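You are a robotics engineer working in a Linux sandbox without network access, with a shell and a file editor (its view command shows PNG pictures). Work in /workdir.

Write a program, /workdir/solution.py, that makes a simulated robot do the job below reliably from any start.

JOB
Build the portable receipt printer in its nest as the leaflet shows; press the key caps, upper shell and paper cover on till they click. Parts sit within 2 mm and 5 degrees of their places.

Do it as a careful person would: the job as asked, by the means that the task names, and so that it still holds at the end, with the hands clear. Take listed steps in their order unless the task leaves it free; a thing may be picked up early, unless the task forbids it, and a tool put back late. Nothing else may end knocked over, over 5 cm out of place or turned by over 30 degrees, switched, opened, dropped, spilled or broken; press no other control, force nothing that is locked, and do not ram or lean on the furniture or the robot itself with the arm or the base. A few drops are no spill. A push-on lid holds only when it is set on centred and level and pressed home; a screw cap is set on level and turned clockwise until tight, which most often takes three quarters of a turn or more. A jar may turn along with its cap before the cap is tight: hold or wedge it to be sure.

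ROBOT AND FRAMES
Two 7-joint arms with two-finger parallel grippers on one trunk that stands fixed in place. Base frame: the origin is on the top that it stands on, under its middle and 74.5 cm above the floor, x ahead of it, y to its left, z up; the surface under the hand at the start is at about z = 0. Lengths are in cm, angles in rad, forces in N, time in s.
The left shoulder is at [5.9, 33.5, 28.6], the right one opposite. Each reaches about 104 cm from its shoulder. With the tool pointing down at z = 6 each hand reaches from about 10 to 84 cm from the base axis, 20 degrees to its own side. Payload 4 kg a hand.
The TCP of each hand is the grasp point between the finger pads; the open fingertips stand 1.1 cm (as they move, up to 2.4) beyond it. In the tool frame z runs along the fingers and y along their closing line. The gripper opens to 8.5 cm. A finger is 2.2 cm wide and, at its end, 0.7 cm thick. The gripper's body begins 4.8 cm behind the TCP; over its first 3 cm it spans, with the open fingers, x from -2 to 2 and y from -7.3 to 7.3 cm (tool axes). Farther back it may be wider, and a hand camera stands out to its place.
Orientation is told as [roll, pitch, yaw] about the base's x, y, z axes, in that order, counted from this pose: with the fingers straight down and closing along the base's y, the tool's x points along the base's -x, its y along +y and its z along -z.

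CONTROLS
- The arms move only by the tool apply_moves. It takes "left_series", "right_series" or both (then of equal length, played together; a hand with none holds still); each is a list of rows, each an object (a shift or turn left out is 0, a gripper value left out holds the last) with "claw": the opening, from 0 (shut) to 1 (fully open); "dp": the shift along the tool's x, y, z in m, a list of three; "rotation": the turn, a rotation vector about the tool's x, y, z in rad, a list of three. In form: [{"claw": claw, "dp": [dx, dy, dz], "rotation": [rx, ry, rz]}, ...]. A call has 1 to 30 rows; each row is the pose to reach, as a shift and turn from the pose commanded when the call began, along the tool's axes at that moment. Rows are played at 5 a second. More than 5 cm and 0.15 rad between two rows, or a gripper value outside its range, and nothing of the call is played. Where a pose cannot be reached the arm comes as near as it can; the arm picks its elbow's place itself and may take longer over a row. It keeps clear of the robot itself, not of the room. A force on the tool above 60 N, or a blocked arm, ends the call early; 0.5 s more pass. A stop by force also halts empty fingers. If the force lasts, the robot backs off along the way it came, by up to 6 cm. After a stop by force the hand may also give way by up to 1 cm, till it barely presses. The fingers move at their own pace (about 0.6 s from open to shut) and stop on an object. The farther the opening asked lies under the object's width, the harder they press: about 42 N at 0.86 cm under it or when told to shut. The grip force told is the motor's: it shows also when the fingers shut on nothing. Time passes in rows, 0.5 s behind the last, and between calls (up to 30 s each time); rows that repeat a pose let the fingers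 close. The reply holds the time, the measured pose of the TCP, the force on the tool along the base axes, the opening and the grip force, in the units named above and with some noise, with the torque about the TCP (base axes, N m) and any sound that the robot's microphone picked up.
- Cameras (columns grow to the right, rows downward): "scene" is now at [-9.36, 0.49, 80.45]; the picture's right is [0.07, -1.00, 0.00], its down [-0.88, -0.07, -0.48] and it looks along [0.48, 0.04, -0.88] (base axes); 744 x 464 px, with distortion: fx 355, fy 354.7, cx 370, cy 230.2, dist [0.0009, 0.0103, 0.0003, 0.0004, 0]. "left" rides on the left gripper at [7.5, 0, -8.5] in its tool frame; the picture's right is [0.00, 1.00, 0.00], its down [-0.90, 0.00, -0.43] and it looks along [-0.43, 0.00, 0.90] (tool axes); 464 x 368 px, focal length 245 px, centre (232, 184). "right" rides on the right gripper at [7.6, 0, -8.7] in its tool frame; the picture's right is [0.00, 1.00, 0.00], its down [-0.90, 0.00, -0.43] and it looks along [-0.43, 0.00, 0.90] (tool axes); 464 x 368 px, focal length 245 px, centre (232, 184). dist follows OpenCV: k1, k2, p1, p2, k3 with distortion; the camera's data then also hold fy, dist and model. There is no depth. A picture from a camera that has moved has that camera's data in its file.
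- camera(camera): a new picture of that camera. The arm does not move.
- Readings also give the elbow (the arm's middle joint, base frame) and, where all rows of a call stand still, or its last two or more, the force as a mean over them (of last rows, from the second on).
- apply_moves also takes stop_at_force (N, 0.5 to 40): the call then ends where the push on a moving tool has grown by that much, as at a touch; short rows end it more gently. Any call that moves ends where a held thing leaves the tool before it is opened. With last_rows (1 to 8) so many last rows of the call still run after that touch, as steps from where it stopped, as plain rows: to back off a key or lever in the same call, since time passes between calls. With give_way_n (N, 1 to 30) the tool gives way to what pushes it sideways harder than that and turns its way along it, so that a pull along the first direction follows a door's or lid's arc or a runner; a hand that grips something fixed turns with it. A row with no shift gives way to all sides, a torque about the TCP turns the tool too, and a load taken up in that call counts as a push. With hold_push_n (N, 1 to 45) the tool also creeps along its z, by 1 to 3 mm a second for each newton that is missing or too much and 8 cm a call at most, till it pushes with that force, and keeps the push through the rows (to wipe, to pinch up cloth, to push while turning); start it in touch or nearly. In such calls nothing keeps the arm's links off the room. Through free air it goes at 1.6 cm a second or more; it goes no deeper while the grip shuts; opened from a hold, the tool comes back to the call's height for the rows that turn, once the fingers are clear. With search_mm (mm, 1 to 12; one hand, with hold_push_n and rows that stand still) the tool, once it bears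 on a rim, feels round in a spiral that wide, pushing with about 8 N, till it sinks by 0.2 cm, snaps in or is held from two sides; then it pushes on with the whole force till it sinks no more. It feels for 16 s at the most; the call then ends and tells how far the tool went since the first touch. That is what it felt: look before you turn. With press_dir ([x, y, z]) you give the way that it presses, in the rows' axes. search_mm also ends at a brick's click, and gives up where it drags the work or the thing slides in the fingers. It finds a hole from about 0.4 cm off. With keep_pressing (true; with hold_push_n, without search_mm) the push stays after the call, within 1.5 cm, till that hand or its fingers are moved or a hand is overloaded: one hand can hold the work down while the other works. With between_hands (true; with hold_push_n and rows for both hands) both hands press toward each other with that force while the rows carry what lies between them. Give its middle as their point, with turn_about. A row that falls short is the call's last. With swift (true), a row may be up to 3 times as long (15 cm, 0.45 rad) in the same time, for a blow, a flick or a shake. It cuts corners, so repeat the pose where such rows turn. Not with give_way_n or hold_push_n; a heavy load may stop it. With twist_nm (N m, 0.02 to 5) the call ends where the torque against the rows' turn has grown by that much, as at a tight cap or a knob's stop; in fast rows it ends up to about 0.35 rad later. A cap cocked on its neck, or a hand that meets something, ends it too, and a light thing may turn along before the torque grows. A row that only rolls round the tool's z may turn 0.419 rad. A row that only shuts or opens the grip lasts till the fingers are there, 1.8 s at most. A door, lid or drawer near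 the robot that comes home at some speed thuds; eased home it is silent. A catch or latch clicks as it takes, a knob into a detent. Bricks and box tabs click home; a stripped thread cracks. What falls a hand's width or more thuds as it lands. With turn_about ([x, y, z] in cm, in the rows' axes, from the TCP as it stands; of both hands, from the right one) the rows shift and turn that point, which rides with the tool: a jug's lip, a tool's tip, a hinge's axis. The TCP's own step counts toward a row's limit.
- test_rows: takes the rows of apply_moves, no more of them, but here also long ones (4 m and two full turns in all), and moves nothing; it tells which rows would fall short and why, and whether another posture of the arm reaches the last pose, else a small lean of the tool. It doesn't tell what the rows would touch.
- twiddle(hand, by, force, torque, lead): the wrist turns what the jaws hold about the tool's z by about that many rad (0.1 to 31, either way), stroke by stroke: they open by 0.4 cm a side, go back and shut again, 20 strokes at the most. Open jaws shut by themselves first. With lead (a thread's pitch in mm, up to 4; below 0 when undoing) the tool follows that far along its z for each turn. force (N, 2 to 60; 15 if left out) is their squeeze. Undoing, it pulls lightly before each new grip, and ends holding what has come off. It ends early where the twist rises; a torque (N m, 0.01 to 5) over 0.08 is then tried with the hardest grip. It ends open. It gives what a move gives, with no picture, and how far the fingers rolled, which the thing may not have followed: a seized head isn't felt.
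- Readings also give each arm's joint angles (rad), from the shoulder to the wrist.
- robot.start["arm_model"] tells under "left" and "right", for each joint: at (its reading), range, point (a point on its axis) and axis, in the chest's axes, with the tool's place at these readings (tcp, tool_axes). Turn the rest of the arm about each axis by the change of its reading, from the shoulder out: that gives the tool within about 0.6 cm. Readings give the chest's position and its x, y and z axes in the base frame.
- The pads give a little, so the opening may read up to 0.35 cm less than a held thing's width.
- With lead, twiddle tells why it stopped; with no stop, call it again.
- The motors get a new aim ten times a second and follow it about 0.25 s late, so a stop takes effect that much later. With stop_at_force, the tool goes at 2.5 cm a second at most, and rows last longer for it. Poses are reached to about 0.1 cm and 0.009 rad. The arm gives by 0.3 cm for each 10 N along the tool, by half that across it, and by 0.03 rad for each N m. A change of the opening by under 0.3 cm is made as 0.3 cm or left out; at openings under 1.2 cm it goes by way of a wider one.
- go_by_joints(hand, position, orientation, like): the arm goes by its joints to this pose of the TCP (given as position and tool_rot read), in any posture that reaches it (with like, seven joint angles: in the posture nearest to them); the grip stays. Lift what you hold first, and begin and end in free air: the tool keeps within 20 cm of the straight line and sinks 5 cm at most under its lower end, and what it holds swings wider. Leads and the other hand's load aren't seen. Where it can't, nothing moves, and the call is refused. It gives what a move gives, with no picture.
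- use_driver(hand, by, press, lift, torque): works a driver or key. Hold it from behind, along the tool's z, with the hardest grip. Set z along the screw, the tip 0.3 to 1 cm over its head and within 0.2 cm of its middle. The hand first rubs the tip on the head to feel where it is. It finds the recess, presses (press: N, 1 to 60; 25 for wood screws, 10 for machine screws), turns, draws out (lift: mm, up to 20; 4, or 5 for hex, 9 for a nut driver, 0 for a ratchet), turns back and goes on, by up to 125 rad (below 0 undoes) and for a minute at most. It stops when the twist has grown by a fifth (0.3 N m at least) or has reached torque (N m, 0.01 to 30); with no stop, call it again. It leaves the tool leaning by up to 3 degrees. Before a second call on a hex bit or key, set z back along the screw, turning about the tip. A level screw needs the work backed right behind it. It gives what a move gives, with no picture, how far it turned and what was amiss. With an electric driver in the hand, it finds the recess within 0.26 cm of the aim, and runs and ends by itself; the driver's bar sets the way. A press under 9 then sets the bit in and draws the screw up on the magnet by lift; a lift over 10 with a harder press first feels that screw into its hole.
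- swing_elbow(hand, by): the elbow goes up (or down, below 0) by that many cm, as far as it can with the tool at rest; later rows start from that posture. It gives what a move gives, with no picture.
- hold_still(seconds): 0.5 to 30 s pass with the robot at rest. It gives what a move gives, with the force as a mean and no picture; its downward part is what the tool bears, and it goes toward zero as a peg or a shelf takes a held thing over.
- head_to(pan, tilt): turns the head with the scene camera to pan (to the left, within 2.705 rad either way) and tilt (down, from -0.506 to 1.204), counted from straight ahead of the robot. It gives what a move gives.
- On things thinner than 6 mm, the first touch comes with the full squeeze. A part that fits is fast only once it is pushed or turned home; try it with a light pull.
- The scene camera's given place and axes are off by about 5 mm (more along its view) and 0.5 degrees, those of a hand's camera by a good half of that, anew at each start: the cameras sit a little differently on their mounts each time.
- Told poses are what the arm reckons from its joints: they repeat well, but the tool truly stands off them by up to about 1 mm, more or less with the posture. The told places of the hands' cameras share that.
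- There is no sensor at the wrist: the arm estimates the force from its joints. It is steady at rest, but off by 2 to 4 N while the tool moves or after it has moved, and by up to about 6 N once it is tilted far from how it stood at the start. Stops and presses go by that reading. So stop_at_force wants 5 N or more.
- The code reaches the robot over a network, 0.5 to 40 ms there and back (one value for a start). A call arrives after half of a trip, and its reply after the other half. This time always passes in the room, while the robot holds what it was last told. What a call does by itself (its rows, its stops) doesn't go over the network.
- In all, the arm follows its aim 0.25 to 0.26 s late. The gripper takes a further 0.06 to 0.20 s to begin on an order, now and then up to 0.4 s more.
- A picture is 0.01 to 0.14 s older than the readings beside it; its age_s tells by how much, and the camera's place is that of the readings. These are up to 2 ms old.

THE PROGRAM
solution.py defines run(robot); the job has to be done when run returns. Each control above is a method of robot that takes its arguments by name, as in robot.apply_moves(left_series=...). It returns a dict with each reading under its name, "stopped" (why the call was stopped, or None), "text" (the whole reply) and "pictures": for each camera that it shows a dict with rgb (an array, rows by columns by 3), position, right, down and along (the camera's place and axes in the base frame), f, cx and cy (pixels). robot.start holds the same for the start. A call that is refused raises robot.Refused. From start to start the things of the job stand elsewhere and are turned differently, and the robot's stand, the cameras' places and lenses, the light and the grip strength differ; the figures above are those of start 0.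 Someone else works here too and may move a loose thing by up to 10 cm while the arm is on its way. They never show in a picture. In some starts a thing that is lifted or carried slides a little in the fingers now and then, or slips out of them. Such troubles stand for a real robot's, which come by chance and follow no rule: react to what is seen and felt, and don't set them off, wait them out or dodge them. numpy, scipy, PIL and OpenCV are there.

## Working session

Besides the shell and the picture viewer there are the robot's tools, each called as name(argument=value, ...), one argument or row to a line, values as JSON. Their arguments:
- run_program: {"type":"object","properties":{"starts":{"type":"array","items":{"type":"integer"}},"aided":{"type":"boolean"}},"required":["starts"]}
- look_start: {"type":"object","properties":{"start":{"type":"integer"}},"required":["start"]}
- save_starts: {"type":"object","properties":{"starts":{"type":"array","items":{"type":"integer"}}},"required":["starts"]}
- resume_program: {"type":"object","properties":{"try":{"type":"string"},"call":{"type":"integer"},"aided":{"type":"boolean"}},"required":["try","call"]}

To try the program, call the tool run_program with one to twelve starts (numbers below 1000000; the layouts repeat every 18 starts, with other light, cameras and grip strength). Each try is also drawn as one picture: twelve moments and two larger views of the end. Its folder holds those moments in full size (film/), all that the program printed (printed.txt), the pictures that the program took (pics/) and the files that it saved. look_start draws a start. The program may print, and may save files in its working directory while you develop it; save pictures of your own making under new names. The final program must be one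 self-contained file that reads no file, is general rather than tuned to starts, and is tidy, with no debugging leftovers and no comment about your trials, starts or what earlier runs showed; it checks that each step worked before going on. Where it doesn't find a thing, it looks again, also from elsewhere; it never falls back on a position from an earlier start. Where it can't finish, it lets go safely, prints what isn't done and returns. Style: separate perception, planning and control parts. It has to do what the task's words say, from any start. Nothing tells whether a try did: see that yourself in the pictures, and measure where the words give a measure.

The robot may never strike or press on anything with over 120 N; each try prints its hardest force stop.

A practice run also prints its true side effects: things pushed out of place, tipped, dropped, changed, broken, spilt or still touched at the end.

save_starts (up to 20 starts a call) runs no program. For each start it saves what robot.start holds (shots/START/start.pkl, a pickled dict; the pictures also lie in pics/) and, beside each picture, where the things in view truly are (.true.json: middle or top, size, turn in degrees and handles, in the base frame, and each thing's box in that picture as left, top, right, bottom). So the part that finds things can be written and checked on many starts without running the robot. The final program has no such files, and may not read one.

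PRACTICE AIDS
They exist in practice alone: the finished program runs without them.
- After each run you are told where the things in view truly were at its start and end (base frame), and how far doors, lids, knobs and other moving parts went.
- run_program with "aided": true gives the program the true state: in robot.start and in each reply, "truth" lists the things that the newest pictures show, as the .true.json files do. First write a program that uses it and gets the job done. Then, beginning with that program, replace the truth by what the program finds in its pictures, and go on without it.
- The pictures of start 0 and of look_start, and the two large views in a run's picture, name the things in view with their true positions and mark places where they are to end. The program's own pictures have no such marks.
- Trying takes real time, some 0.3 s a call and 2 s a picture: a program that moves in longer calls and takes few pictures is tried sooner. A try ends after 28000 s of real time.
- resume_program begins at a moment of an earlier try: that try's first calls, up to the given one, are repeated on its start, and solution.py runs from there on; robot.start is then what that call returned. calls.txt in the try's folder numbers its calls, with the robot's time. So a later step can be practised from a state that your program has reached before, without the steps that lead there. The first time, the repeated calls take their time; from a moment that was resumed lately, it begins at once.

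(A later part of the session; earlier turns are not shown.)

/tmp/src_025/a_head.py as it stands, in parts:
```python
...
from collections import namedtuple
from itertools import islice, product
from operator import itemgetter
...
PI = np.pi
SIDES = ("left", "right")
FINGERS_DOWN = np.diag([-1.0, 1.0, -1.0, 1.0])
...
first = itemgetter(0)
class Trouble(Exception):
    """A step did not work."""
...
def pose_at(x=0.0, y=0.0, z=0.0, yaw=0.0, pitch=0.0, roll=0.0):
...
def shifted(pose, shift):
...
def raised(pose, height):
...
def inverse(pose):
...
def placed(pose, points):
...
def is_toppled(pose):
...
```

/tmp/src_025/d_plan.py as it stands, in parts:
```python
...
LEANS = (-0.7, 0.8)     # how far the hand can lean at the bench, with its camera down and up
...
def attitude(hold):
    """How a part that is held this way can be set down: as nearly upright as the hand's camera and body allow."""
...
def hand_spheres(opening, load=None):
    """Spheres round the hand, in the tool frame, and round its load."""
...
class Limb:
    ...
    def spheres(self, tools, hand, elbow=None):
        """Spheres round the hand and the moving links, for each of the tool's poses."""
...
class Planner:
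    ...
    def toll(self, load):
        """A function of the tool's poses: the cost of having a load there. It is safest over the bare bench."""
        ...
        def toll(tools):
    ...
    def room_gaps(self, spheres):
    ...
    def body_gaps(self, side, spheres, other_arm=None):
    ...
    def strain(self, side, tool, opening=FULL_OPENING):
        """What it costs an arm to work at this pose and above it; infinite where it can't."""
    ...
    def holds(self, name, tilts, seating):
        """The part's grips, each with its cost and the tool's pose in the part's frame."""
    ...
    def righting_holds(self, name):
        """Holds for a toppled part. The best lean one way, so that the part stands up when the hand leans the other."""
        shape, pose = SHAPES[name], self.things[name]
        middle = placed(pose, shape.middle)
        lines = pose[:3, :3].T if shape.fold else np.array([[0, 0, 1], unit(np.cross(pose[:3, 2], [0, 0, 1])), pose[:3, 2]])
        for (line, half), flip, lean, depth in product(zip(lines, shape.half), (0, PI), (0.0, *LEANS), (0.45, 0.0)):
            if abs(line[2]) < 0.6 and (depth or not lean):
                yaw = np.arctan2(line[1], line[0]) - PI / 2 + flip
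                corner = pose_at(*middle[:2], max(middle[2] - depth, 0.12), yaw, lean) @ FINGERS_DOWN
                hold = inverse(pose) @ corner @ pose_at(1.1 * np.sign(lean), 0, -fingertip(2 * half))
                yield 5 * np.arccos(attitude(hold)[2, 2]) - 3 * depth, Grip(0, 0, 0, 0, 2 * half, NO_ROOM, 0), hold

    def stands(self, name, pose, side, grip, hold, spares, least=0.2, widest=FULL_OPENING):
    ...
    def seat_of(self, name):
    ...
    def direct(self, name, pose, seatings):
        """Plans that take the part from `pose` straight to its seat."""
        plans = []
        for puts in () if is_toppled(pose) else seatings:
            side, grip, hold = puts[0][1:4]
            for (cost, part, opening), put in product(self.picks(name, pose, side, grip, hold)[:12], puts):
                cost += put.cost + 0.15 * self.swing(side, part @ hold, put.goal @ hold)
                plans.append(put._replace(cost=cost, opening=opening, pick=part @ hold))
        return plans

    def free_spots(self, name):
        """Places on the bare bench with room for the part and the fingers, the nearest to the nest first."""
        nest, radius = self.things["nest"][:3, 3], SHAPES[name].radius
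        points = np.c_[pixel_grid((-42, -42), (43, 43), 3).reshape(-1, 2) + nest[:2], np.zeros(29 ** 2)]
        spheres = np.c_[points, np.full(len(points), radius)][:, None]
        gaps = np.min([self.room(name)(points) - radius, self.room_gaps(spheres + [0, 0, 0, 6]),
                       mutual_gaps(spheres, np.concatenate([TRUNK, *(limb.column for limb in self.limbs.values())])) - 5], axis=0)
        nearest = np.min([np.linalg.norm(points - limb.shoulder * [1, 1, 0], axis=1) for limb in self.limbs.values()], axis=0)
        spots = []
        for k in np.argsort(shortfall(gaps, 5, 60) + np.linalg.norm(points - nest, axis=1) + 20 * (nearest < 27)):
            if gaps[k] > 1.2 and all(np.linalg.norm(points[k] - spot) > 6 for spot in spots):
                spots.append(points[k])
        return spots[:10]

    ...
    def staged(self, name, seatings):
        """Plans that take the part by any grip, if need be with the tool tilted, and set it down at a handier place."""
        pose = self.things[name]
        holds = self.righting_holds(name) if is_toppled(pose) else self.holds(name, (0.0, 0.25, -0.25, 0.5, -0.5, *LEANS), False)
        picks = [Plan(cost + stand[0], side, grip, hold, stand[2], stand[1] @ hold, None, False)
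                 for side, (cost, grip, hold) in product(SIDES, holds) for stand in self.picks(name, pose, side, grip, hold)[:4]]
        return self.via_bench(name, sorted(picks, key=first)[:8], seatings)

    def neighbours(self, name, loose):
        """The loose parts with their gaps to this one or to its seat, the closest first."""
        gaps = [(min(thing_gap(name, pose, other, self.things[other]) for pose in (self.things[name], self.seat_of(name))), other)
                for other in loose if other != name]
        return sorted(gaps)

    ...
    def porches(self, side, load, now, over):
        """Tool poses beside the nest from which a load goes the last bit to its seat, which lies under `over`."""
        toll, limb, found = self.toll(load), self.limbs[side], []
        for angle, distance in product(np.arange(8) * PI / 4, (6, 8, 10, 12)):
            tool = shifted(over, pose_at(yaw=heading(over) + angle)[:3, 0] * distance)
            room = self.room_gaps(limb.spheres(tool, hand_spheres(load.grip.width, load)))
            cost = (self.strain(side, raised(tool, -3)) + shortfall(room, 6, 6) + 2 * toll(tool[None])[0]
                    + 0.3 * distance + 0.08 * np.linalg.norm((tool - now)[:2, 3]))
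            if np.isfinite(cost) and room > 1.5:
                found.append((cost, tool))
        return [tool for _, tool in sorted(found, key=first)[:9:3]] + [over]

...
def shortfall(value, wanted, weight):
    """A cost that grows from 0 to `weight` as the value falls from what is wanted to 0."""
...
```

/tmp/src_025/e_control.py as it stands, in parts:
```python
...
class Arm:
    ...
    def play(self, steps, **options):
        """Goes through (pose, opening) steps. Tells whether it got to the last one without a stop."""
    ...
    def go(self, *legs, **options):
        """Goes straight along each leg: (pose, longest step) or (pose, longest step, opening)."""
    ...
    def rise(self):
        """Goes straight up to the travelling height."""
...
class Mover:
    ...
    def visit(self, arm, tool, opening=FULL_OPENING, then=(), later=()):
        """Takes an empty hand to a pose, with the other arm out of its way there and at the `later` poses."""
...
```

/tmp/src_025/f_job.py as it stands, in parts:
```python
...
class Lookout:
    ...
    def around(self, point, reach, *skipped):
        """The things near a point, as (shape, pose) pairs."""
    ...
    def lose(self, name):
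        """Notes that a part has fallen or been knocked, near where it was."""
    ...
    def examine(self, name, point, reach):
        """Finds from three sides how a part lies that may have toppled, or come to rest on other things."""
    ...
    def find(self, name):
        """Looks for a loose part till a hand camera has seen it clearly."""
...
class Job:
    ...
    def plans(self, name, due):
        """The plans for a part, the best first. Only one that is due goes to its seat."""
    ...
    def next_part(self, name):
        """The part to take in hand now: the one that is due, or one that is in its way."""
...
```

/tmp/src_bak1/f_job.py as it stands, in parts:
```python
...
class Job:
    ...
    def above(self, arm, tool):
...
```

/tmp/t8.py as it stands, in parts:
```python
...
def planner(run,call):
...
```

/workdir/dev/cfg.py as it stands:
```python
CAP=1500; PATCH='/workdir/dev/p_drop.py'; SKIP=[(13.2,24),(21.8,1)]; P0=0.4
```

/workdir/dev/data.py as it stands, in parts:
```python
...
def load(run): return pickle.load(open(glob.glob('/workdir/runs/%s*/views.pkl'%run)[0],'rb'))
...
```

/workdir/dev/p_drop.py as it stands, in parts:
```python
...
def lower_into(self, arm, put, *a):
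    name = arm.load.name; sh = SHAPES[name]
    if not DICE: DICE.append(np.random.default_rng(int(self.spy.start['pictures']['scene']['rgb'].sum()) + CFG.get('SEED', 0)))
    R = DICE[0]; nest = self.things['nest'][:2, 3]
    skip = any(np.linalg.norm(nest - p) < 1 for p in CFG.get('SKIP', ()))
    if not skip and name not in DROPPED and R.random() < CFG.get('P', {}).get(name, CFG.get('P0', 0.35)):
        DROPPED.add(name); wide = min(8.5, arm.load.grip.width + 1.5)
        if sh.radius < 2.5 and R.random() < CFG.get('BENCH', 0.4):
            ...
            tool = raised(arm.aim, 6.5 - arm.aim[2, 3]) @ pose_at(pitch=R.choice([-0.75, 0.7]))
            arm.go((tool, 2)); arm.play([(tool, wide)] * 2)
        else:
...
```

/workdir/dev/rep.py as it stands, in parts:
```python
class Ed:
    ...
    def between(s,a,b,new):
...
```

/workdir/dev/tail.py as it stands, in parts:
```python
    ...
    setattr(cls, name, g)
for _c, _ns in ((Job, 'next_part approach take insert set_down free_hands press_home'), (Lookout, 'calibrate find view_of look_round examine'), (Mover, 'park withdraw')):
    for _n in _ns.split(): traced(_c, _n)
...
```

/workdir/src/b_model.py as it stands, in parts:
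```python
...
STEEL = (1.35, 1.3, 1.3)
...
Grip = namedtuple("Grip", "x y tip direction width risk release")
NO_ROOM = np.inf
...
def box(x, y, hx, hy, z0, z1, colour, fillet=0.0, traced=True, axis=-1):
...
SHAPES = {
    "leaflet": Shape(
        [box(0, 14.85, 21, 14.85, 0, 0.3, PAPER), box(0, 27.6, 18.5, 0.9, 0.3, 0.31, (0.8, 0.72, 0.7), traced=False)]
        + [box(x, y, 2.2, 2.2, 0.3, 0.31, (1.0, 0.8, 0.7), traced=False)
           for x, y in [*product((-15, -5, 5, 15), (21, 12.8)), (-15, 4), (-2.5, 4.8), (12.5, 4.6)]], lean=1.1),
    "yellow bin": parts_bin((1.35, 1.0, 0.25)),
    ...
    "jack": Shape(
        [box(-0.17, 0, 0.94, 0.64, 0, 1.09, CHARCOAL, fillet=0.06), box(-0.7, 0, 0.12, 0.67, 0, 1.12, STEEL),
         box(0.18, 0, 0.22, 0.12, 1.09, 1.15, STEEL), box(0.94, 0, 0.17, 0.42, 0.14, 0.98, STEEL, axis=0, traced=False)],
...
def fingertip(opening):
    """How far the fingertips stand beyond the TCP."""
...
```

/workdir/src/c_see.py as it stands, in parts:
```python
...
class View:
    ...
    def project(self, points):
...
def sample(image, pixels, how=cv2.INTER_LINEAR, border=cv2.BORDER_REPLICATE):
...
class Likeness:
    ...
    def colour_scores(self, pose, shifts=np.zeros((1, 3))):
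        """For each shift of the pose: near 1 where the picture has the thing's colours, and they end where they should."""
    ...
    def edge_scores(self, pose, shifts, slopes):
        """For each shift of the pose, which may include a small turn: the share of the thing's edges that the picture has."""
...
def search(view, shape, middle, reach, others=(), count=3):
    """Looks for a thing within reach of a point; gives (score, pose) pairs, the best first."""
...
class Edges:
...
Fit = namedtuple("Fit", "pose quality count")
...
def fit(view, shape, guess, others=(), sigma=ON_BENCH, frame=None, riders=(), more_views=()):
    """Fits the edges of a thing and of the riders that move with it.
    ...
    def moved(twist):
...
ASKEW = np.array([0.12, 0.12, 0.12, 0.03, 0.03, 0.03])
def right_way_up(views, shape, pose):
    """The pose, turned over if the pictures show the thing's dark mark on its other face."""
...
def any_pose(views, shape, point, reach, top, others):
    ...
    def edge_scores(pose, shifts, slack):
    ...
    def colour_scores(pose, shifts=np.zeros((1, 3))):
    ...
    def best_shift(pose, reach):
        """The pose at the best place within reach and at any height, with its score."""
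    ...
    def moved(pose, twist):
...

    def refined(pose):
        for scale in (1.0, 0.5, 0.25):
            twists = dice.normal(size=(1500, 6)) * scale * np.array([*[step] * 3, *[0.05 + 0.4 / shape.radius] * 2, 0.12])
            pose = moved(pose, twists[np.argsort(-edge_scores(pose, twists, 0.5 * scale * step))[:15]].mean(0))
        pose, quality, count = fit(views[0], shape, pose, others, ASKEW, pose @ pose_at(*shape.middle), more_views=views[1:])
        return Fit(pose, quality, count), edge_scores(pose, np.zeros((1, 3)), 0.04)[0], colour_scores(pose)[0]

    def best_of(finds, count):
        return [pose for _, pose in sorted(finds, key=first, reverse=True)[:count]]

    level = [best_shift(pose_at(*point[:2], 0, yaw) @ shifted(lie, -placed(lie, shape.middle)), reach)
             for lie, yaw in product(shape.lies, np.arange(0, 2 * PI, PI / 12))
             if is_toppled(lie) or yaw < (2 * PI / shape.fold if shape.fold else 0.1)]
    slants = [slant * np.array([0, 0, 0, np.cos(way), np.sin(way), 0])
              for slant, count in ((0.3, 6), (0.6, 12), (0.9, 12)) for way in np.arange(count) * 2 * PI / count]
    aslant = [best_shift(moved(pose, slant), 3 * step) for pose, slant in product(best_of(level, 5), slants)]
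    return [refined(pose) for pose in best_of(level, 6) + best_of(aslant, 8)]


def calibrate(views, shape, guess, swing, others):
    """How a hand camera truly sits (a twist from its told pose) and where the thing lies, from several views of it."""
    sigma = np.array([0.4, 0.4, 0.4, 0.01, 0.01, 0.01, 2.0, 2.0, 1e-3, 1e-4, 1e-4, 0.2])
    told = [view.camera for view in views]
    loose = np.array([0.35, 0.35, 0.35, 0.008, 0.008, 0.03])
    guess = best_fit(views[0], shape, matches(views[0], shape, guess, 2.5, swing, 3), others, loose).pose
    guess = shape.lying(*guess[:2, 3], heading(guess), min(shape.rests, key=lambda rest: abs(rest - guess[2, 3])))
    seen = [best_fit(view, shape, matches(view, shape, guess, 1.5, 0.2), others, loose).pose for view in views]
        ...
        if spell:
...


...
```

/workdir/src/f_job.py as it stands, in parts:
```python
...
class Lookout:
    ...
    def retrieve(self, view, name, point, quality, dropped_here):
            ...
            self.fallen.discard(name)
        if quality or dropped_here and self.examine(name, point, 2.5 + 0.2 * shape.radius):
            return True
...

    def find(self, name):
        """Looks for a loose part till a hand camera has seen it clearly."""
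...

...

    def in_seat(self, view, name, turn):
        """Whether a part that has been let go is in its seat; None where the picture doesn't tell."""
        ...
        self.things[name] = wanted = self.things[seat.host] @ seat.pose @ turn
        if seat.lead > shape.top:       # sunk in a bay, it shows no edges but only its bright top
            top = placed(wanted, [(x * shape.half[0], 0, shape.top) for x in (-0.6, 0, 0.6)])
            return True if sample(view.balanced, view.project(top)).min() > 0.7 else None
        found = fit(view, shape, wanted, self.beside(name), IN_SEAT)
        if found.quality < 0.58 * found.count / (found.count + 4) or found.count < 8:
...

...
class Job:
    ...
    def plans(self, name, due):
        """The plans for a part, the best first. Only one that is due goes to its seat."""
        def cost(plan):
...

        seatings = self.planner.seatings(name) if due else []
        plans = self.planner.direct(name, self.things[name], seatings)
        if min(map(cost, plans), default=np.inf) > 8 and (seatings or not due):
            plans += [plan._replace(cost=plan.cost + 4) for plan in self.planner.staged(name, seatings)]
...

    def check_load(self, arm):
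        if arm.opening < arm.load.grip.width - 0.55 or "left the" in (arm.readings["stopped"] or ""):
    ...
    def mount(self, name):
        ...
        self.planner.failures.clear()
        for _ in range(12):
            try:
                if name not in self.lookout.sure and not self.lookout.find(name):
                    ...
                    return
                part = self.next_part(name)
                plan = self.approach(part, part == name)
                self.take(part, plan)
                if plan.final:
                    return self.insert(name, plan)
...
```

```bash
cd /workdir && cat > /tmp/e2.py <<'EOF'
exec(open('/workdir/dev/rep.py').read())
e=Ed('b_model.py')
e('box(-0.7, 0, 0.12, 0.67, 0, 1.12, STEEL)','box(-0.7, 0, 0.12, 0.67, 0.3, 1.12, STEEL)')
e=Ed('c_see.py')
e.between('''    def refined(pose):''','''def calibrate(''','''    def refined(pose):
        """The fit that a rough pose leads to, with its score."""
        for scale in (1.0, 0.5, 0.25):
            twists = dice.normal(size=(1500, 6)) * scale * np.array([*[step] * 3, *[0.05 + 0.4 / shape.radius] * 2, 0.12])
            pose = moved(pose, twists[np.argsort(-edge_scores(pose, twists, 0.5 * scale * step))[:15]].mean(0))
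        pose, quality, count = fit(views[0], shape, pose, others, ASKEW, pose @ pose_at(*shape.middle), more_views=views[1:])
        quality *= min(1.0, 0.6 + 2 * colour_scores(pose)[0]) * (count + 4) / (count + 12) * (0.9 if pose[2, 2] < -0.5 else 1.0)
        return quality * edge_scores(pose, np.zeros((1, 3)), 0.04)[0], Fit(pose, quality, count)

    def best_of(finds, count):
        return [find for _, find in sorted(finds, key=first, reverse=True)[:count]]

    level = [best_shift(pose_at(*point[:2], 0, yaw) @ shifted(lie, -placed(lie, shape.middle)), reach)
             for lie, yaw in product(shape.lies, np.arange(0, 2 * PI, PI / 12))
             if is_toppled(lie) or yaw < (2 * PI / shape.fold if shape.fold else 0.1)]
    fits = [refined(pose) for pose in best_of(level, 7)]
    if best_of(fits, 1)[0].quality < 0.72:
        slants = [slant * np.array([0, 0, 0, np.cos(way), np.sin(way), 0])
                  for slant, count in ((0.3, 6), (0.6, 12), (0.9, 12)) for way in np.arange(count) * 2 * PI / count]
        aslant = [best_shift(moved(pose, slant), 3 * step) for pose, slant in product(best_of(level, 5), slants)]
        fits += [refined(pose) for pose in best_of(aslant, 8)]
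    found = best_of(fits, 1)[0]
    return found._replace(pose=right_way_up(views, shape, found.pose)) if shape.marked else found


''')
e=Ed('a_head.py')
e('from itertools import islice, product','from itertools import chain, islice, product')
e=Ed('d_plan.py')
e('''        for (line, half), flip, lean, depth in product(zip(lines, shape.half), (0, PI), (0.0, *LEANS), (0.45, 0.0)):
            if abs(line[2]) < 0.6 and (depth or not lean):
                yaw = np.arctan2(line[1], line[0]) - PI / 2 + flip
                corner = pose_at(*middle[:2], max(middle[2] - depth, 0.12), yaw, lean) @ FINGERS_DOWN
                hold = inverse(pose) @ corner @ pose_at(1.1 * np.sign(lean), 0, -fingertip(2 * half))
                yield 5 * np.arccos(attitude(hold)[2, 2]) - 3 * depth, Grip(0, 0, 0, 0, 2 * half, NO_ROOM, 0), hold
''','''        # A lean, the fingers' depth below the middle, and how far they stand to one side of it.
        styles = [(lean, 0.45, 1.1 * np.sign(lean)) for lean in LEANS] + list(product([0.0], (0.45, 0.0), (0.0, 0.7, -0.7)))
        for (line, half), flip, (lean, depth, aside) in product(zip(lines, shape.half), (0, PI), styles):
            if abs(line[2]) < 0.6:
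                yaw = np.arctan2(line[1], line[0]) - PI / 2 + flip
                corner = pose_at(*middle[:2], max(middle[2] - depth, 0.12), yaw, lean) @ FINGERS_DOWN
                hold = inverse(pose) @ corner @ pose_at(aside, 0, -fingertip(2 * half))
                cost = 5 * np.arccos(attitude(hold)[2, 2]) - 3 * depth + abs(aside)
                yield cost, Grip(0, 0, 0, 0, 2 * half, NO_ROOM, 0), hold
''')
e('''        for puts in () if is_toppled(pose) else seatings:''','''        for puts in seatings:''')
e('''        spots = []
        for k in np.argsort(shortfall(gaps, 5, 60) +''','''        spots, wanted = [], 10 if len(SHAPES[name].lies) > 1 else 5     # standing a toppled part up takes more room
        for k in np.argsort(shortfall(gaps, wanted, 60) +''')
e('''        holds = self.righting_holds(name) if is_toppled(pose) else self.holds(name, (0.0, 0.25, -0.25, 0.5, -0.5, *LEANS), False)
''','''        holds = chain(self.holds(name, (0.0, 0.25, -0.25, 0.5, -0.5, *LEANS), False),
                      self.righting_holds(name) if is_toppled(pose) else ())
''')
e('''    def neighbours(self, name, loose):''','''    def drags(self, name):
        """Ways to drag a part off the printer's side under shut fingers: (cost, side, the tool's pose on top of it, shift)."""
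        shape, nest, found = SHAPES[name], self.things["nest"], []
        middle = placed(inverse(nest) @ self.things[name], shape.middle)
        outside = np.abs(middle[:2]) - SHAPES["lower shell"].half[:2]
        outward = np.sign(middle) * (np.arange(3) == outside.argmax())
        touch = placed(nest, middle + max(1.25 - outside.max(), 0) * outward)
        way, top = nest[:3, :3] @ outward, placed(self.things[name], shape.corners)[:, 2].max()
        for side, flip in product(SIDES, (0, PI)) if -0.5 * shape.radius < outside.max() < 2.5 + shape.radius else ():
            tool = pose_at(*touch[:2], top + fingertip(0), np.arctan2(way[1], way[0]) + flip) @ FINGERS_DOWN
            shift = way * (shape.radius + 3)
            found.append((self.strain(side, tool, 0.0) + self.strain(side, shifted(tool, shift), 0.0), side, tool, shift))
        return sorted((drag for drag in found if np.isfinite(drag[0])), key=first)

    def neighbours(self, name, loose):''')
e('''            room = self.room_gaps(limb.spheres(tool, hand_spheres(load.grip.width, load)))
            cost = (self.strain(side, raised(tool, -3)) + shortfall(room, 6, 6) + 2 * toll(tool[None])[0]
''','''            spheres = limb.spheres(np.linspace(tool, over, 4), hand_spheres(load.grip.width, load))
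            room, body = self.room_gaps(spheres[0]), self.body_gaps(side, spheres[:3]).min()
            cost = (self.strain(side, raised(tool, -3)) + shortfall(room, 6, 6) + shortfall(body, 3, 6) + 2 * toll(tool[None])[0]
''')
e=Ed('f_job.py')
e.between('''        if quality or dropped_here and self.examine''','''    def find(self, name):''','''        if quality or dropped_here and self.in_bay(view, name):
            return True
        finds = search(view, shape, point, 14.0, self.around(point, 18, name))[:1]
        leads = [(pose[:3, 3], 1.5) for score, pose in finds if score > (0.08 if dropped_here else 0.2)] + [(point, 2.5)] * dropped_here
        return any(self.examine(name, lead, reach + 0.2 * shape.radius) for lead, reach in leads)

''')
e('''        if seat.lead > shape.top:       # sunk in a bay, it shows no edges but only its bright top
            top = placed(wanted, [(x * shape.half[0], 0, shape.top) for x in (-0.6, 0, 0.6)])
            return True if sample(view.balanced, view.project(top)).min() > 0.7 else None
''','''        if seat.lead > shape.top:
            return self.in_bay(view, name) or None
''')
e('''    def in_seat(self, view, name, turn):''','''    def in_bay(self, view, name):
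        """Whether a part lies sunk in its bay, where it shows no edges but only its bright top."""
        shape, seat = SHAPES[name], SHAPES[name].seat
        if seat.lead < shape.top or seat.host not in self.seated:
            return False
        top = placed(self.planner.seat_of(name), [(x * shape.half[0], 0, shape.top) for x in (-0.6, 0, 0.6)])
        if sample(view.balanced, view.project(top)).min() < 0.7:
            return False
        self.things[name] = self.planner.seat_of(name)
        return True

    def in_seat(self, view, name, turn):''')
e('''        plans = self.planner.direct(name, self.things[name], seatings)
''','''        plans = [] if name in self.lookout.fallen else self.planner.direct(name, self.things[name], seatings)
''')
e('''        """The plans for a part, the best first. Only one that is due goes to its seat."""''','''        """The plans for a part, the best first. Only one that is due and stands level goes to its seat."""''')
e('''    def check_load(self, arm):''','''    def drag_clear(self, name):
        """Drags a part that no hand can grip away from the printer. Tells whether that could be tried."""
        for _, side, tool, shift in self.planner.drags(name):
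            arm = self.arms[side]
            if self.mover.visit(arm, arm.above(tool), 0.0, [(tool, None), (shifted(tool, shift), None)]):
                arm.go((raised(tool, 0.8), 1.5))
                arm.go((raised(tool, fingertip(0) + 0.2 - tool[2, 3]), 0.25), stop_at_force=6)
                arm.go((shifted(arm.aim, shift), 0.4), hold_push_n=6)
                arm.rise()
                self.things[name] = shifted(self.things[name], shift)
                self.lookout.lose(name)
                return True
        return False

    def check_load(self, arm):''')
e('''        for _ in range(12):
''','''        for _ in range(20):
''')
e('''                part = self.next_part(name)
''','''                part = self.next_part(name)
                if not self.plans(part, part == name) and self.drag_clear(part):
                    continue
''')
EOF
python3 /tmp/e2.py && sed -i "s/(Job, 'next_part approach take insert set_down free_hands press_home')/(Job, 'next_part approach take insert set_down free_hands press_home drag_clear')/" dev/tail.py && python3 - <<'EOF'
s=open('/workdir/dev/p_drop.py').read()
s=s.replace("arm.go((tool, 2)); arm.play([(tool, wide)] * 2)","arm.go((tool, 2)); arm.play([(arm.aim, wide)] * 2)")
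open('/workdir/dev/p_drop.py','w').write(s)
EOF
bash dev/mk.sh; grep -n "picks(" src/*.py; cat dev/test_plan.py | head -60
```

```text
2299 solution.py
src/d_plan.py:288:    def picks(self, name, pose, side, grip, hold):
src/d_plan.py:304:            for (cost, part, opening), put in product(self.picks(name, pose, side, grip, hold)[:12], puts):
src/d_plan.py:353:                 for side, (cost, grip, hold) in product(SIDES, holds) for stand in self.picks(name, pose, side, grip, hold)[:4]]
exec(open('/workdir/dev/data.py').read())
def layout(k):
    th={}
    for j in (k+36,k):
        for cam in ('left','right','scene'):
            try: T=json.load(open('/workdir/shots/%d/pics/000_%s.true.json'%(j,cam)))
            except FileNotFoundError: continue
            th.update({NAMES[t['name']]:true_pose(t) for t in (T['things'] if isinstance(T,dict) else T)})
    S=pickle.load(open('/workdir/shots/%d/start.pkl'%k,'rb'))
    if 'nest' not in th:
        V=View(S['pictures']['scene']); V.balance(np.array([25.,0,0]),45); th['nest']=sightings(V,'nest',{})[0][1]
    th['nest'][2,3]=0
    return S,th
if __name__=='__main__':
  for k in map(int,sys.argv[1:]):
    S,th=layout(k); P=Planner(S,th); out=[]
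    P.bench.bare[:]=1; P.bench.supports+=[p[:3,3] for n,p in th.items() if n not in TALL]
    for n in STEPS:
        if n in th:
            t0=time.time(); se=P.seatings(n); d=sorted(P.direct(n,th[n],se),key=first)
            if not d or d[0].cost>6:
                s=P.staged(n,se) if se else []
                f=lambda p:'%.1f %s w%.1f t%.2f'%(p.cost,p.side[0],p.grip.width,np.arccos(min(1,-p.hold[2,2])))
                out.append('%s %s seat %s direct %s staged %s %.0fs'%(n,th[n][:2,3].round(0),f(min((p[0] for p in se),key=first)) if se else 'NONE',f(d[0]) if d else '-',f(s[0]) if s else 'NONE',time.time()-t0))
        else: out.append(n+' unseen')
        st=SHAPES[n].seat; th[n]=th[st.host]@st.pose
    print(k,'\n    '.join(out),flush=True)
```

```bash
cd /workdir && cat > /tmp/e3.py <<'EOF'
exec(open('/workdir/dev/rep.py').read())
e=Ed('f_job.py')
e('''                if not self.plans(part, part == name) and self.drag_clear(part):
                    continue
''','')
e('''            else:
                raise Trouble(f"no hand can get at the {name}")''','''            else:
                if name in self.lookout.fallen or not plans:
                    self.drag_clear(name)
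                raise Trouble(f"no hand can get at the {name}")''')
e('''Drags a part that no hand can grip away from the printer. Tells whether that could be tried.''','''Drags a part that no hand can grip away from the printer's side.''')
e('''                self.lookout.lose(name)
                return True
        return False

    def check_load''','''                return self.lookout.lose(name)

    def check_load''')
e('''        if seat.lead < shape.top or seat.host not in self.seated:
            return False
        top = placed(self.planner.seat_of(name), [(x * shape.half[0], 0, shape.top) for x in (-0.6, 0, 0.6)])
        if sample(view.balanced, view.project(top)).min() < 0.7:
            return False
        self.things[name] = self.planner.seat_of(name)
        return True
''','''        if seat.lead < shape.top or seat.host not in self.seated:
            return False
        home = self.planner.seat_of(name)
        top = view.project(placed(home, [(x * shape.half[0], 0, shape.top) for x in (-0.6, 0, 0.6)]))
        if np.linalg.norm((home - self.things[name])[:2, 3]) > 4 or sample(view.balanced, top).min() < 0.7:
            return False
        self.things[name] = home
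        return True
''')
EOF
python3 /tmp/e3.py; echo "CAP=1700; PATCH='/workdir/dev/p_drop.py'; SKIP=[(13.2,24),(21.8,1)]; P0=0.4" > dev/cfg.py; bash dev/mk.sh
```

```text
2298 solution.py
```

run_program(
  starts=[0,2,3,4,6,9,10,11,12,13,59],
  aided=true,
)

```text
start 0: the program ran to its end; ended at 1312 s after 709 calls; force stops 0; side effects: none; picture: runs/026_start0/film.png
truly, at the start (base frame, cm): grey lower shell middle [30.9, 16.0, 1.4], turned -65.0 degrees; blue battery pack middle [10.6, 23.9, 1.0], turned 155.0 degrees; charging jack middle [14.1, 1.2, 0.6], turned -116.0 degrees; yellow-labelled printer module middle [51.9, 28.5, 1.6], turned 73.0 degrees; green control board middle [46.1, 14.9, 1.9], turned -98.0 degrees; display module middle [27.8, -29.5, 0.6], turned 12.0 degrees; white paper roll middle [18.1, -21.0, 1.5], turned 102.0 degrees; green key cap middle [11.4, -26.7, 0.6], turned -148.0 degrees; red key cap middle [32.5, -5.9, 0.6], turned 136.0 degrees; orange upper shell middle [38.1, -13.3, 1.3], turned -89.0 degrees; smoked paper cover middle [25.2, -10.3, 0.6], turned 109.0 degrees; leaflet middle [61.7, -0.3, 13.3], turned -90.0 degrees; roll cradle middle [25.3, -21.8, 0.6], turned -84.0 degrees; black parts bin middle [65.8, -49.0, 3.8], turned -90.0 degrees
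truly, at the end (base frame, cm): grey lower shell middle [31.8, 1.0, 2.2], turned -90.0 degrees; yellow-labelled printer module middle [36.2, 1.0, 2.7], turned 90.0 degrees; green control board middle [29.7, 1.0, 3.6], turned -90.0 degrees; display module middle [30.8, 1.0, 3.9], turned 90.0 degrees; white paper roll middle [36.8, 1.1, 2.9], turned 90.0 degrees; green key cap middle [28.2, 3.2, 4.2], turned 135.0 degrees; red key cap middle [28.2, -1.2, 4.2], turned -33.0 degrees; orange upper shell middle [31.8, 1.0, 3.9], turned -90.0 degrees; smoked paper cover middle [36.4, 1.0, 5.2], turned 90.0 degrees; board rest middle [46.1, 14.9, 0.7], turned -98.0 degrees; yellow parts bin middle [65.8, 53.0, 3.8], turned -90.0 degrees

start 2: the program ran to its end; ended at 1018 s after 447 calls; force stops 0; side effects: none; picture: runs/026_start2/film.png
truly, at the start (base frame, cm): grey lower shell middle [44.2, 36.2, 1.4], turned -15.0 degrees; blue battery pack middle [12.5, 18.7, 1.0], turned 5.0 degrees; charging jack middle [15.5, 12.4, 0.6], turned -73.0 degrees; yellow-labelled printer module middle [28.1, 33.6, 1.6], turned 91.0 degrees; green control board middle [34.0, 11.7, 1.9], turned -83.0 degrees; display module middle [20.1, 0.4, 0.6], turned 116.0 degrees; white paper roll middle [39.9, -30.3, 1.5], turned 120.0 degrees; green key cap middle [40.1, -5.9, 0.6], turned -46.0 degrees; red key cap middle [60.8, -27.9, 0.6], turned 135.0 degrees; orange upper shell middle [36.9, -14.0, 1.3], turned -95.0 degrees; smoked paper cover middle [5.8, -20.9, 0.6], turned -143.0 degrees; leaflet middle [63.4, 1.6, 13.3], turned -91.0 degrees; roll cradle middle [31.8, -26.0, 0.6], turned -90.0 degrees; black parts bin middle [65.8, -49.0, 3.8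], turned -90.0 degrees
truly, at the end (base frame, cm): grey lower shell middle [31.8, 1.0, 2.2], turned -90.0 degrees; blue battery pack middle [12.5, 18.7, 1.0], turned 5.0 degrees; charging jack middle [21.5, 4.5, 0.6], turned -176.0 degrees; yellow-labelled printer module middle [28.1, 33.6, 1.6], turned 91.0 degrees; green control board middle [34.0, 11.7, 1.9], turned -83.0 degrees; display module middle [16.8, -7.9, 0.6], turned 135.0 degrees; white paper roll middle [39.9, -30.3, 1.5], turned 120.0 degrees; green key cap middle [40.1, -5.9, 0.6], turned -46.0 degrees; red key cap middle [60.8, -27.9, 0.6], turned 135.0 degrees; orange upper shell middle [36.9, -14.0, 1.3], turned -95.0 degrees; smoked paper cover middle [5.8, -20.9, 0.6], turned -143.0 degrees; black parts bin middle [65.8, -49.0, 3.8], turned -90.0 degrees; roll cradle middle [31.8, -26.0, 0.6], turned -90.0 degrees; yellow parts bin middle [65.8, 53.0, 3.8], turned -90.0 degrees; leaflet middle [63.4, 1.6, 13.3], turned -91.0 degrees
Stopped: no hand can get at the jack. Not mounted: jack, battery, printer module, board, red cap, green cap, display, upper shell, roll, cover.

start 3: the program ran to its end; ended at 1710 s after 818 calls; force stops 0; side effects: mp cover is still touched; picture: runs/026_start3/film.png
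truly, at the start (base frame, cm): grey lower shell middle [22.8, 10.5, 1.4], turned 101.0 degrees; blue battery pack middle [16.3, 26.3, 1.0], turned 115.0 degrees; charging jack middle [21.6, 34.4, 0.6], turned -82.0 degrees; yellow-labelled printer module middle [41.8, 33.3, 1.6], turned 149.0 degrees; green control board middle [38.3, 10.5, 1.9], turned -93.0 degrees; display module middle [39.3, -8.3, 0.6], turned 163.0 degrees; white paper roll middle [17.8, -37.3, 1.5], turned 78.0 degrees; green key cap middle [0.0, -13.3, 0.6], turned 83.0 degrees; red key cap middle [17.3, -9.1, 0.6], turned 48.0 degrees; orange upper shell middle [26.6, -17.3, 1.3], turned -86.0 degrees; smoked paper cover middle [42.7, -32.8, 0.6], turned 63.0 degrees; leaflet middle [57.4, 2.8, 13.3], turned -91.0 degrees; roll cradle middle [26.8, -31.0, 0.6], turned -90.0 degrees; black parts bin middle [60.8, -54.0, 3.8], turned -90.0 degrees; yellow parts bin middle [60.8, 48.0, 3.8], turned -90.0 degrees
truly, at the end (base frame, cm): grey lower shell middle [26.9, -4.0, 2.2], turned -90.0 degrees; yellow-labelled printer module middle [31.0, -4.0, 2.6], turned 90.0 degrees; green control board middle [24.7, -4.0, 3.6], turned -90.0 degrees; display module middle [25.8, -4.0, 3.9], turned 90.0 degrees; white paper roll middle [31.7, -4.0, 2.9], turned -90.0 degrees; green key cap middle [23.2, -1.8, 4.2], turned 150.0 degrees; red key cap middle [23.2, -6.2, 4.2], turned -124.0 degrees; orange upper shell middle [26.9, -4.0, 3.9], turned -90.0 degrees; smoked paper cover middle [31.8, -3.8, 5.8], turned 91.0 degrees; board rest middle [38.3, 10.5, 0.7], turned -93.0 degrees; leaflet middle [57.4, 2.8, 13.3], turned -91.0 degrees; roll cradle middle [26.8, -31.0, 0.6], turned -90.0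 degrees; yellow parts bin middle [60.8, 48.0, 3.8], turned -90.0 degrees

start 4: the program ran to its end; ended at 1700 s after 798 calls; force stops 0; side effects: none; picture: runs/026_start4/film.png
truly, at the start (base frame, cm): grey lower shell middle [26.4, 20.1, 1.4], turned 81.0 degrees; blue battery pack middle [36.2, 39.9, 1.0], turned -57.0 degrees; charging jack middle [15.3, 31.6, 0.6], turned -72.0 degrees; yellow-labelled printer module middle [43.0, 24.5, 1.6], turned 153.0 degrees; green control board middle [40.9, 12.7, 1.9], turned -86.0 degrees; display module middle [44.4, -2.9, 0.6], turned 90.0 degrees; white paper roll middle [13.8, -22.0, 1.5], turned 32.0 degrees; green key cap middle [18.7, -4.7, 0.6], turned -89.0 degrees; red key cap middle [22.6, -25.1, 0.6], turned -24.0 degrees; orange upper shell middle [37.9, -12.1, 1.3], turned -98.0 degrees; smoked paper cover middle [47.2, -34.8, 0.6], turned -122.0 degrees; leaflet middle [62.7, 3.4, 13.3], turned -92.0 degrees; roll cradle middle [31.8, -26.0, 0.6], turned -90.0 degrees; black parts bin middle [65.8, -49.0, 3.8], turned -90.0 degrees
truly, at the end (base frame, cm): grey lower shell middle [31.8, 1.0, 2.2], turned -90.0 degrees; blue battery pack middle [29.6, 1.0, 2.0], turned -90.0 degrees; charging jack middle [25.7, 1.0, 1.6], turned -179.0 degrees; yellow-labelled printer module middle [36.1, 1.0, 2.7], turned 90.0 degrees; green control board middle [29.6, 1.0, 3.6], turned -90.0 degrees; display module middle [33.6, 8.2, 1.2], turned -81.0 degrees; white paper roll middle [13.8, -22.0, 1.5], turned 32.0 degrees; green key cap middle [28.1, 3.2, 4.2], turned -42.0 degrees; red key cap middle [28.1, -1.2, 4.2], turned 170.0 degrees; orange upper shell middle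 [37.9, -12.1, 1.3], turned -98.0 degrees; smoked paper cover middle [47.2, -34.8, 0.6], turned -122.0 degrees; board rest middle [40.9, 12.7, 0.7], turned -86.0 degrees; leaflet middle [62.7, 3.4, 13.3], turned -92.0 degrees; roll cradle middle [31.8, -26.0, 0.6], turned -90.0 degrees

start 6: the program ran to its end; ended at 962 s after 515 calls; force stops 0; side effects: none; picture: runs/026_start6/film.png
truly, at the start (base frame, cm): grey lower shell middle [22.6, 16.5, 1.4], turned -171.0 degrees; blue battery pack middle [35.0, 23.4, 1.0], turned 58.0 degrees; charging jack middle [15.5, 27.9, 0.6], turned 143.0 degrees; yellow-labelled printer module middle [43.8, 33.3, 1.6], turned -131.0 degrees; green control board middle [40.4, 11.5, 1.9], turned -77.0 degrees; display module middle [28.4, -14.0, 0.6], turned -1.0 degrees; white paper roll middle [24.3, -21.5, 1.5], turned 32.0 degrees; green key cap middle [33.6, -32.3, 0.6], turned 31.0 degrees; red key cap middle [38.3, -27.4, 0.6], turned 29.0 degrees; orange upper shell middle [39.9, -12.4, 1.3], turned -103.0 degrees; smoked paper cover middle [48.7, -31.7, 0.6], turned -73.0 degrees; leaflet middle [62.0, 0.7, 13.3], turned -87.0 degrees; board rest middle [40.4, 11.5, 0.7], turned -77.0 degrees; roll cradle middle [31.8, -26.0, 0.6], turned -90.0 degrees; black parts bin middle [65.8, -49.0, 3.8], turned -90.0 degrees
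truly, at the end (base frame, cm): grey lower shell middle [31.8, 1.0, 2.2], turned -90.0 degrees; yellow-labelled printer module middle [36.1, 0.9, 2.7], turned 90.0 degrees; green control board middle [29.7, 1.0, 3.6], turned -90.0 degrees; display module middle [30.7, 1.0, 3.9], turned 90.0 degrees; white paper roll middle [36.8, 1.0, 2.9], turned -90.0 degrees; green key cap middle [28.1, 3.1, 4.2], turned 78.0 degrees; red key cap middle [28.2, -1.3, 4.2], turned -37.0 degrees; orange upper shell middle [31.8, 1.0, 3.9], turned -90.0 degrees; smoked paper cover middle [36.4, 1.0, 5.2], turned -90.0 degrees; roll cradle middle [31.8, -26.0, 0.6], turned -90.0 degrees; board rest middle [40.4, 11.5, 0.7], turned -77.0 degrees; black parts bin middle [65.8, -49.0, 3.8], turned -90.0 degrees; yellow parts bin middle [65.8, 53.0, 3.8], turned -90.0 degrees; leaflet middle [62.0, 0.7, 13.3], turned -87.0 degrees

start 9: the program ran to its end; ended at 1700 s after 839 calls; force stops 0; side effects: none; picture: runs/026_start9/film.png
truly, at the start (base frame, cm): grey lower shell middle [28.1, 24.6, 1.4], turned -84.0 degrees; blue battery pack middle [21.8, 44.0, 1.0], turned 172.0 degrees; charging jack middle [16.3, 19.4, 0.6], turned -54.0 degrees; yellow-labelled printer module middle [26.2, 36.1, 1.6], turned 172.0 degrees; green control board middle [45.2, 29.8, 1.9], turned -105.0 degrees; display module middle [26.3, -19.0, 0.6], turned -125.0 degrees; white paper roll middle [15.2, 5.4, 1.5], turned 121.0 degrees; green key cap middle [23.6, -9.0, 0.6], turned 145.0 degrees; red key cap middle [24.9, 2.2, 0.6], turned 64.0 degrees; orange upper shell middle [38.8, -4.1, 1.3], turned 112.0 degrees; smoked paper cover middle [45.9, -20.4,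 0.6], turned -128.0 degrees; leaflet middle [61.2, 12.1, 13.3], turned -89.0 degrees; roll cradle middle [31.8, -16.0, 0.6], turned -90.0 degrees; yellow parts bin middle [65.8, 63.0, 3.8], turned -90.0 degrees
truly, at the end (base frame, cm): grey lower shell middle [31.8, 11.0, 2.2], turned -90.0 degrees; yellow-labelled printer module middle [36.2, 11.0, 2.7], turned 90.0 degrees; display module middle [30.9, 10.9, 3.9], turned -90.0 degrees; white paper roll middle [49.8, 10.8, 1.5], turned 91.0 degrees; green key cap middle [28.3, 13.1, 4.2], turned 165.0 degrees; red key cap middle [28.3, 8.7, 4.2], turned 143.0 degrees; orange upper shell middle [31.8, 11.0, 3.9], turned -90.0 degrees; smoked paper cover middle [45.9, -20.4, 0.6], turned -128.0 degrees; leaflet middle [61.2, 12.1, 13.3], turned -89.0 degrees; board rest middle [45.2, 29.8, 0.7], turned -105.0 degrees; black parts bin middle [65.8, -39.0, 3.8], turned -90.0 degrees; roll cradle middle [31.8, -16.0, 0.6], turned -90.0 degrees

start 10: the program ran to its end; ended at 906 s after 465 calls; force stops 0; side effects: none; picture: runs/026_start10/film.png
truly, at the start (base frame, cm): grey lower shell middle [12.8, 2.7, 1.4], turned 174.0 degrees; blue battery pack middle [3.5, 21.3, 1.0], turned -139.0 degrees; charging jack middle [32.5, 18.3, 0.6], turned 32.0 degrees; yellow-labelled printer module middle [37.6, 36.0, 1.6], turned 179.0 degrees; green control board middle [45.3, 15.8, 1.9], turned -122.0 degrees; display module middle [29.3, -32.1, 0.6], turned 142.0 degrees; white paper roll middle [33.0, -12.8, 1.5], turned -156.0 degrees; green key cap middle [44.3, -18.4, 0.6], turned 137.0 degrees; red key cap middle [44.5, -36.9, 0.6], turned 116.0 degrees; orange upper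 shell middle [17.9, -17.1, 1.3], turned -8.0 degrees; smoked paper cover middle [44.9, 5.4, 0.6], turned -23.0 degrees; leaflet middle [63.2, -1.3, 13.3], turned -91.0 degrees; roll cradle middle [31.8, -26.0, 0.6], turned -90.0 degrees; board rest middle [45.3, 15.8, 0.7], turned -122.0 degrees
truly, at the end (base frame, cm): grey lower shell middle [31.8, 1.0, 2.2], turned -90.0 degrees; yellow-labelled printer module middle [36.1, 1.0, 2.7], turned 91.0 degrees; green control board middle [29.7, 1.0, 3.6], turned -90.0 degrees; display module middle [30.8, 1.0, 3.9], turned 90.0 degrees; white paper roll middle [36.8, 1.0, 3.0], turned -89.0 degrees; green key cap middle [28.2, 3.2, 4.2], turned -149.0 degrees; red key cap middle [28.3, -1.2, 4.2], turned -174.0 degrees; orange upper shell middle [31.8, 1.0, 3.9], turned -90.0 degrees; smoked paper cover middle [36.5, 1.0, 5.2], turned -90.0 degrees; board rest middle [45.3, 15.8, 0.7], turned -122.0 degrees; yellow parts bin middle [65.8, 53.0, 3.8], turned -90.0 degrees

start 11: the program ran to its end; ended at 1708 s after 810 calls; force stops 0; side effects: mp cover is still touched; picture: runs/026_start11/film.png
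truly, at the start (base frame, cm): grey lower shell middle [24.1, 32.0, 1.4], turned -88.0 degrees; blue battery pack middle [12.0, 18.0, 1.0], turned 13.0 degrees; charging jack middle [47.2, 5.7, 0.6], turned 121.0 degrees; yellow-labelled printer module middle [38.1, 32.5, 1.6], turned -123.0 degrees; green control board middle [46.4, 19.2, 1.9], turned -119.0 degrees; display module middle [52.0, -13.7, 0.6], turned -53.0 degrees; white paper roll middle [28.6, 26.0, 1.5], turned 1.0 degrees; green key cap middle [25.4, -24.0, 0.6], turned 91.0 degrees; red key cap middle [14.9, -0.6, 0.6], turned -10.0 degrees; orange upper shell middle [30.7, -3.2, 1.3], turned -92.0 degrees; smoked paper cover middle [43.3, -27.3, 0.6], turned -41.0 degrees; leaflet middle [63.4, 11.1, 13.3], turned -90.0 degrees; roll cradle middle [31.8, -16.0, 0.6], turned -90.0 degrees
truly, at the end (base frame, cm): grey lower shell middle [31.8, 11.1, 2.2], turned -90.0 degrees; yellow-labelled printer module middle [35.9, 11.1, 2.6], turned 90.0 degrees; green control board middle [29.6, 11.1, 3.6], turned -90.0 degrees; display module middle [30.7, 11.1, 3.9], turned -90.0 degrees; white paper roll middle [36.6, 11.2, 2.9], turned -90.0 degrees; green key cap middle [28.1, 13.3, 4.2], turned -11.0 degrees; red key cap middle [28.1, 8.9, 4.2], turned 102.0 degrees; orange upper shell middle [31.8, 11.1, 3.9], turned -90.0 degrees; smoked paper cover middle [36.0, 11.5, 5.8], turned -92.0 degrees; board rest middle [46.4, 19.2, 0.7], turned -119.0 degrees; leaflet middle [63.4, 11.1, 13.3], turned -90.0 degrees; roll cradle middle [31.8, -16.0, 0.6], turned -90.0 degrees; yellow parts bin middle [65.8, 63.0, 3.8], turned -90.0 degrees

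start 12: the program ran to its end; ended at 512 s after 211 calls; force stops 0; side effects: none; picture: runs/026_start12/film.png
truly, at the start (base frame, cm): grey lower shell middle [29.0, 33.4, 1.4], turned 0.0 degrees; blue battery pack middle [13.4, 8.6, 1.0], turned 111.0 degrees; charging jack middle [53.5, 33.0, 0.6], turned 65.0 degrees; yellow-labelled printer module middle [41.7, 25.6, 1.6], turned -18.0 degrees; green control board middle [41.6, 10.2, 1.9], turned -58.0 degrees; display module middle [32.4, 8.7, 0.6], turned 3.0 degrees; white paper roll middle [48.7, 6.2, 1.5], turned 128.0 degrees; green key cap middle [14.9, 1.8, 0.6], turned 132.0 degrees; red key cap middle [43.1, -10.2, 0.6], turned -2.0 degrees; orange upper shell middle [30.1, -14.6, 1.3], turned -90.0 degrees; smoked paper cover middle [43.8, -28.1, 0.6], turned -1.0 degrees; leaflet middle [62.9, -0.6, 13.3], turned -88.0 degrees; roll cradle middle [31.8, -26.0, 0.6], turned -90.0 degrees; yellow parts bin middle [65.8, 53.0, 3.8], turned -90.0 degrees
truly, at the end (base frame, cm): grey lower shell middle [25.8, 22.0, 1.4], turned -45.0 degrees; blue battery pack middle [13.4, 8.6, 1.0], turned 111.0 degrees; charging jack middle [53.5, 33.0, 0.6], turned 65.0 degrees; yellow-labelled printer module middle [41.7, 25.6, 1.6], turned -18.0 degrees; green control board middle [16.9, -7.9, 0.5], turned -89.0 degrees; display module middle [32.4, 8.7, 0.6], turned 8.0 degrees; white paper roll middle [48.7, 6.2, 1.5], turned 128.0 degrees; green key cap middle [14.9, 1.8, 0.6], turned 132.0 degrees; red key cap middle [43.1, -10.2, 0.6], turned -2.0 degrees; orange upper shell middle [29.2, -17.4, 1.3], turned -88.0 degrees; smoked paper cover middle [43.8, -28.1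, 0.6], turned -1.0 degrees; roll cradle middle [31.8, -26.0, 0.6], turned -90.0 degrees; yellow parts bin middle [65.8, 53.0, 3.8], turned -90.0 degrees; black parts bin middle [65.8, -49.0, 3.8], turned -90.0 degrees; leaflet middle [62.9, -0.6, 13.3], turned -88.0 degrees; board rest middle [41.6, 10.1, 0.7], turned -58.0 degrees
Stopped: no hand can get at the lower shell. Not mounted: lower shell, jack, battery, printer module, board, red cap, green cap, display, upper shell, roll, cover.

start 13: the program ran to its end; ended at 1476 s after 519 calls; force stops 0; side effects: none; picture: runs/026_start13/film.png
truly, at the start (base frame, cm): grey lower shell middle [28.6, 20.1, 1.4], turned -115.0 degrees; blue battery pack middle [9.9, 17.9, 1.0], turned 65.0 degrees; charging jack middle [46.9, 4.1, 0.6], turned 100.0 degrees; yellow-labelled printer module middle [53.6, 35.2, 1.6], turned 168.0 degrees; green control board middle [46.2, 21.7, 1.9], turned -93.0 degrees; display module middle [47.8, -27.1, 0.6], turned 173.0 degrees; white paper roll middle [38.4, -35.1, 1.5], turned 171.0 degrees; green key cap middle [41.1, 8.0, 0.6], turned 108.0 degrees; red key cap middle [14.4, -6.8, 0.6], turned -140.0 degrees; orange upper shell middle [31.2, -10.6, 1.3], turned 88.0 degrees; smoked paper cover middle [12.5, 1.1, 0.6], turned 4.0 degrees; board rest middle [46.2, 21.7, 0.7], turned -93.0 degrees; leaflet middle [61.3, 1.9, 13.3], turned -92.0 degrees; roll cradle middle [31.8, -26.0, 0.6], turned -90.0 degrees
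truly, at the end (base frame, cm): grey lower shell middle [31.8, 0.9, 2.2], turned -90.0 degrees; blue battery pack middle [29.7, 0.9, 2.0], turned -90.0 degrees; charging jack middle [25.8, 1.0, 1.6], turned 180.0 degrees; yellow-labelled printer module middle [28.0, 12.0, 1.6], turned 4.0 degrees; green control board middle [46.2, 21.7, 1.9], turned -93.0 degrees; display module middle [47.8, -27.1, 0.6], turned 173.0 degrees; white paper roll middle [38.4, -35.1, 1.5], turned 171.0 degrees; green key cap middle [34.5, 24.1, 0.6], turned -12.0 degrees; red key cap middle [14.4, -6.8, 0.6], turned -140.0 degrees; orange upper shell middle [31.2, -10.6, 1.3], turned 88.0 degrees; smoked paper cover middle [12.5, 1.1, 0.6], turned 4.0 degrees; roll cradle middle [31.8, -26.0, 0.6], turned -90.0 degrees
Stopped: the printer module is nowhere to be seen. Not mounted: printer module, board, red cap, green cap, display, upper shell, roll, cover.

start 59: the program ran to its end; ended at 534 s after 246 calls; force stops 0; side effects: mp red is still touched; picture: runs/026_start59/film.png
truly, at the start (base frame, cm): grey lower shell middle [32.4, 14.3, 1.4], turned -50.0 degrees; blue battery pack middle [15.0, -7.6, 1.0], turned 10.0 degrees; charging jack middle [11.0, 1.4, 0.6], turned -175.0 degrees; yellow-labelled printer module middle [-7.2, -11.6, 1.6], turned -177.0 degrees; green control board middle [-0.4, 19.4, 1.9], turned 94.0 degrees; display module middle [15.2, 35.4, 0.6], turned 75.0 degrees; white paper roll middle [9.3, 63.1, 1.5], turned -134.0 degrees; green key cap middle [-1.2, 30.8, 0.6], turned 56.0 degrees; red key cap middle [3.8, 60.2, 0.6], turned -27.0 degrees; orange upper shell middle [34.7, 43.8, 1.3], turned -124.0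 degrees; smoked paper cover middle [24.8, 62.2, 0.6], turned -7.0 degrees
truly, at the end (base frame, cm): grey lower shell middle [13.2, 24.0, 2.2], turned 90.0 degrees; charging jack middle [19.3, 24.0, 1.6], turned 0.0 degrees; yellow-labelled printer module middle [8.9, 23.9, 2.7], turned -90.0 degrees; green control board middle [15.2, 24.0, 3.6], turned 90.0 degrees; display module middle [15.2, 35.4, 0.6], turned 75.0 degrees; white paper roll middle [9.3, 63.1, 1.5], turned -134.0 degrees; green key cap middle [-1.2, 30.8, 0.6], turned 56.0 degrees; red key cap middle [4.0, 60.2, 15.3], turned -27.0 degrees; orange upper shell middle [34.7, 43.8, 1.3], turned -124.0 degrees; roll cradle middle [13.2, 51.0, 0.6], turned 90.0 degrees; black parts bin middle [-20.8, 74.0, 3.8], turned 90.0 degrees; leaflet middle [-17.3, 25.1, 13.3], turned 88.0 degrees; board rest middle [-0.4, 19.4, 0.7], turned 94.0 degrees
Stopped: the left arm refused a move (it found no way there; nothing moved). Not mounted: red cap, green cap, display, upper shell, roll, cover.
```

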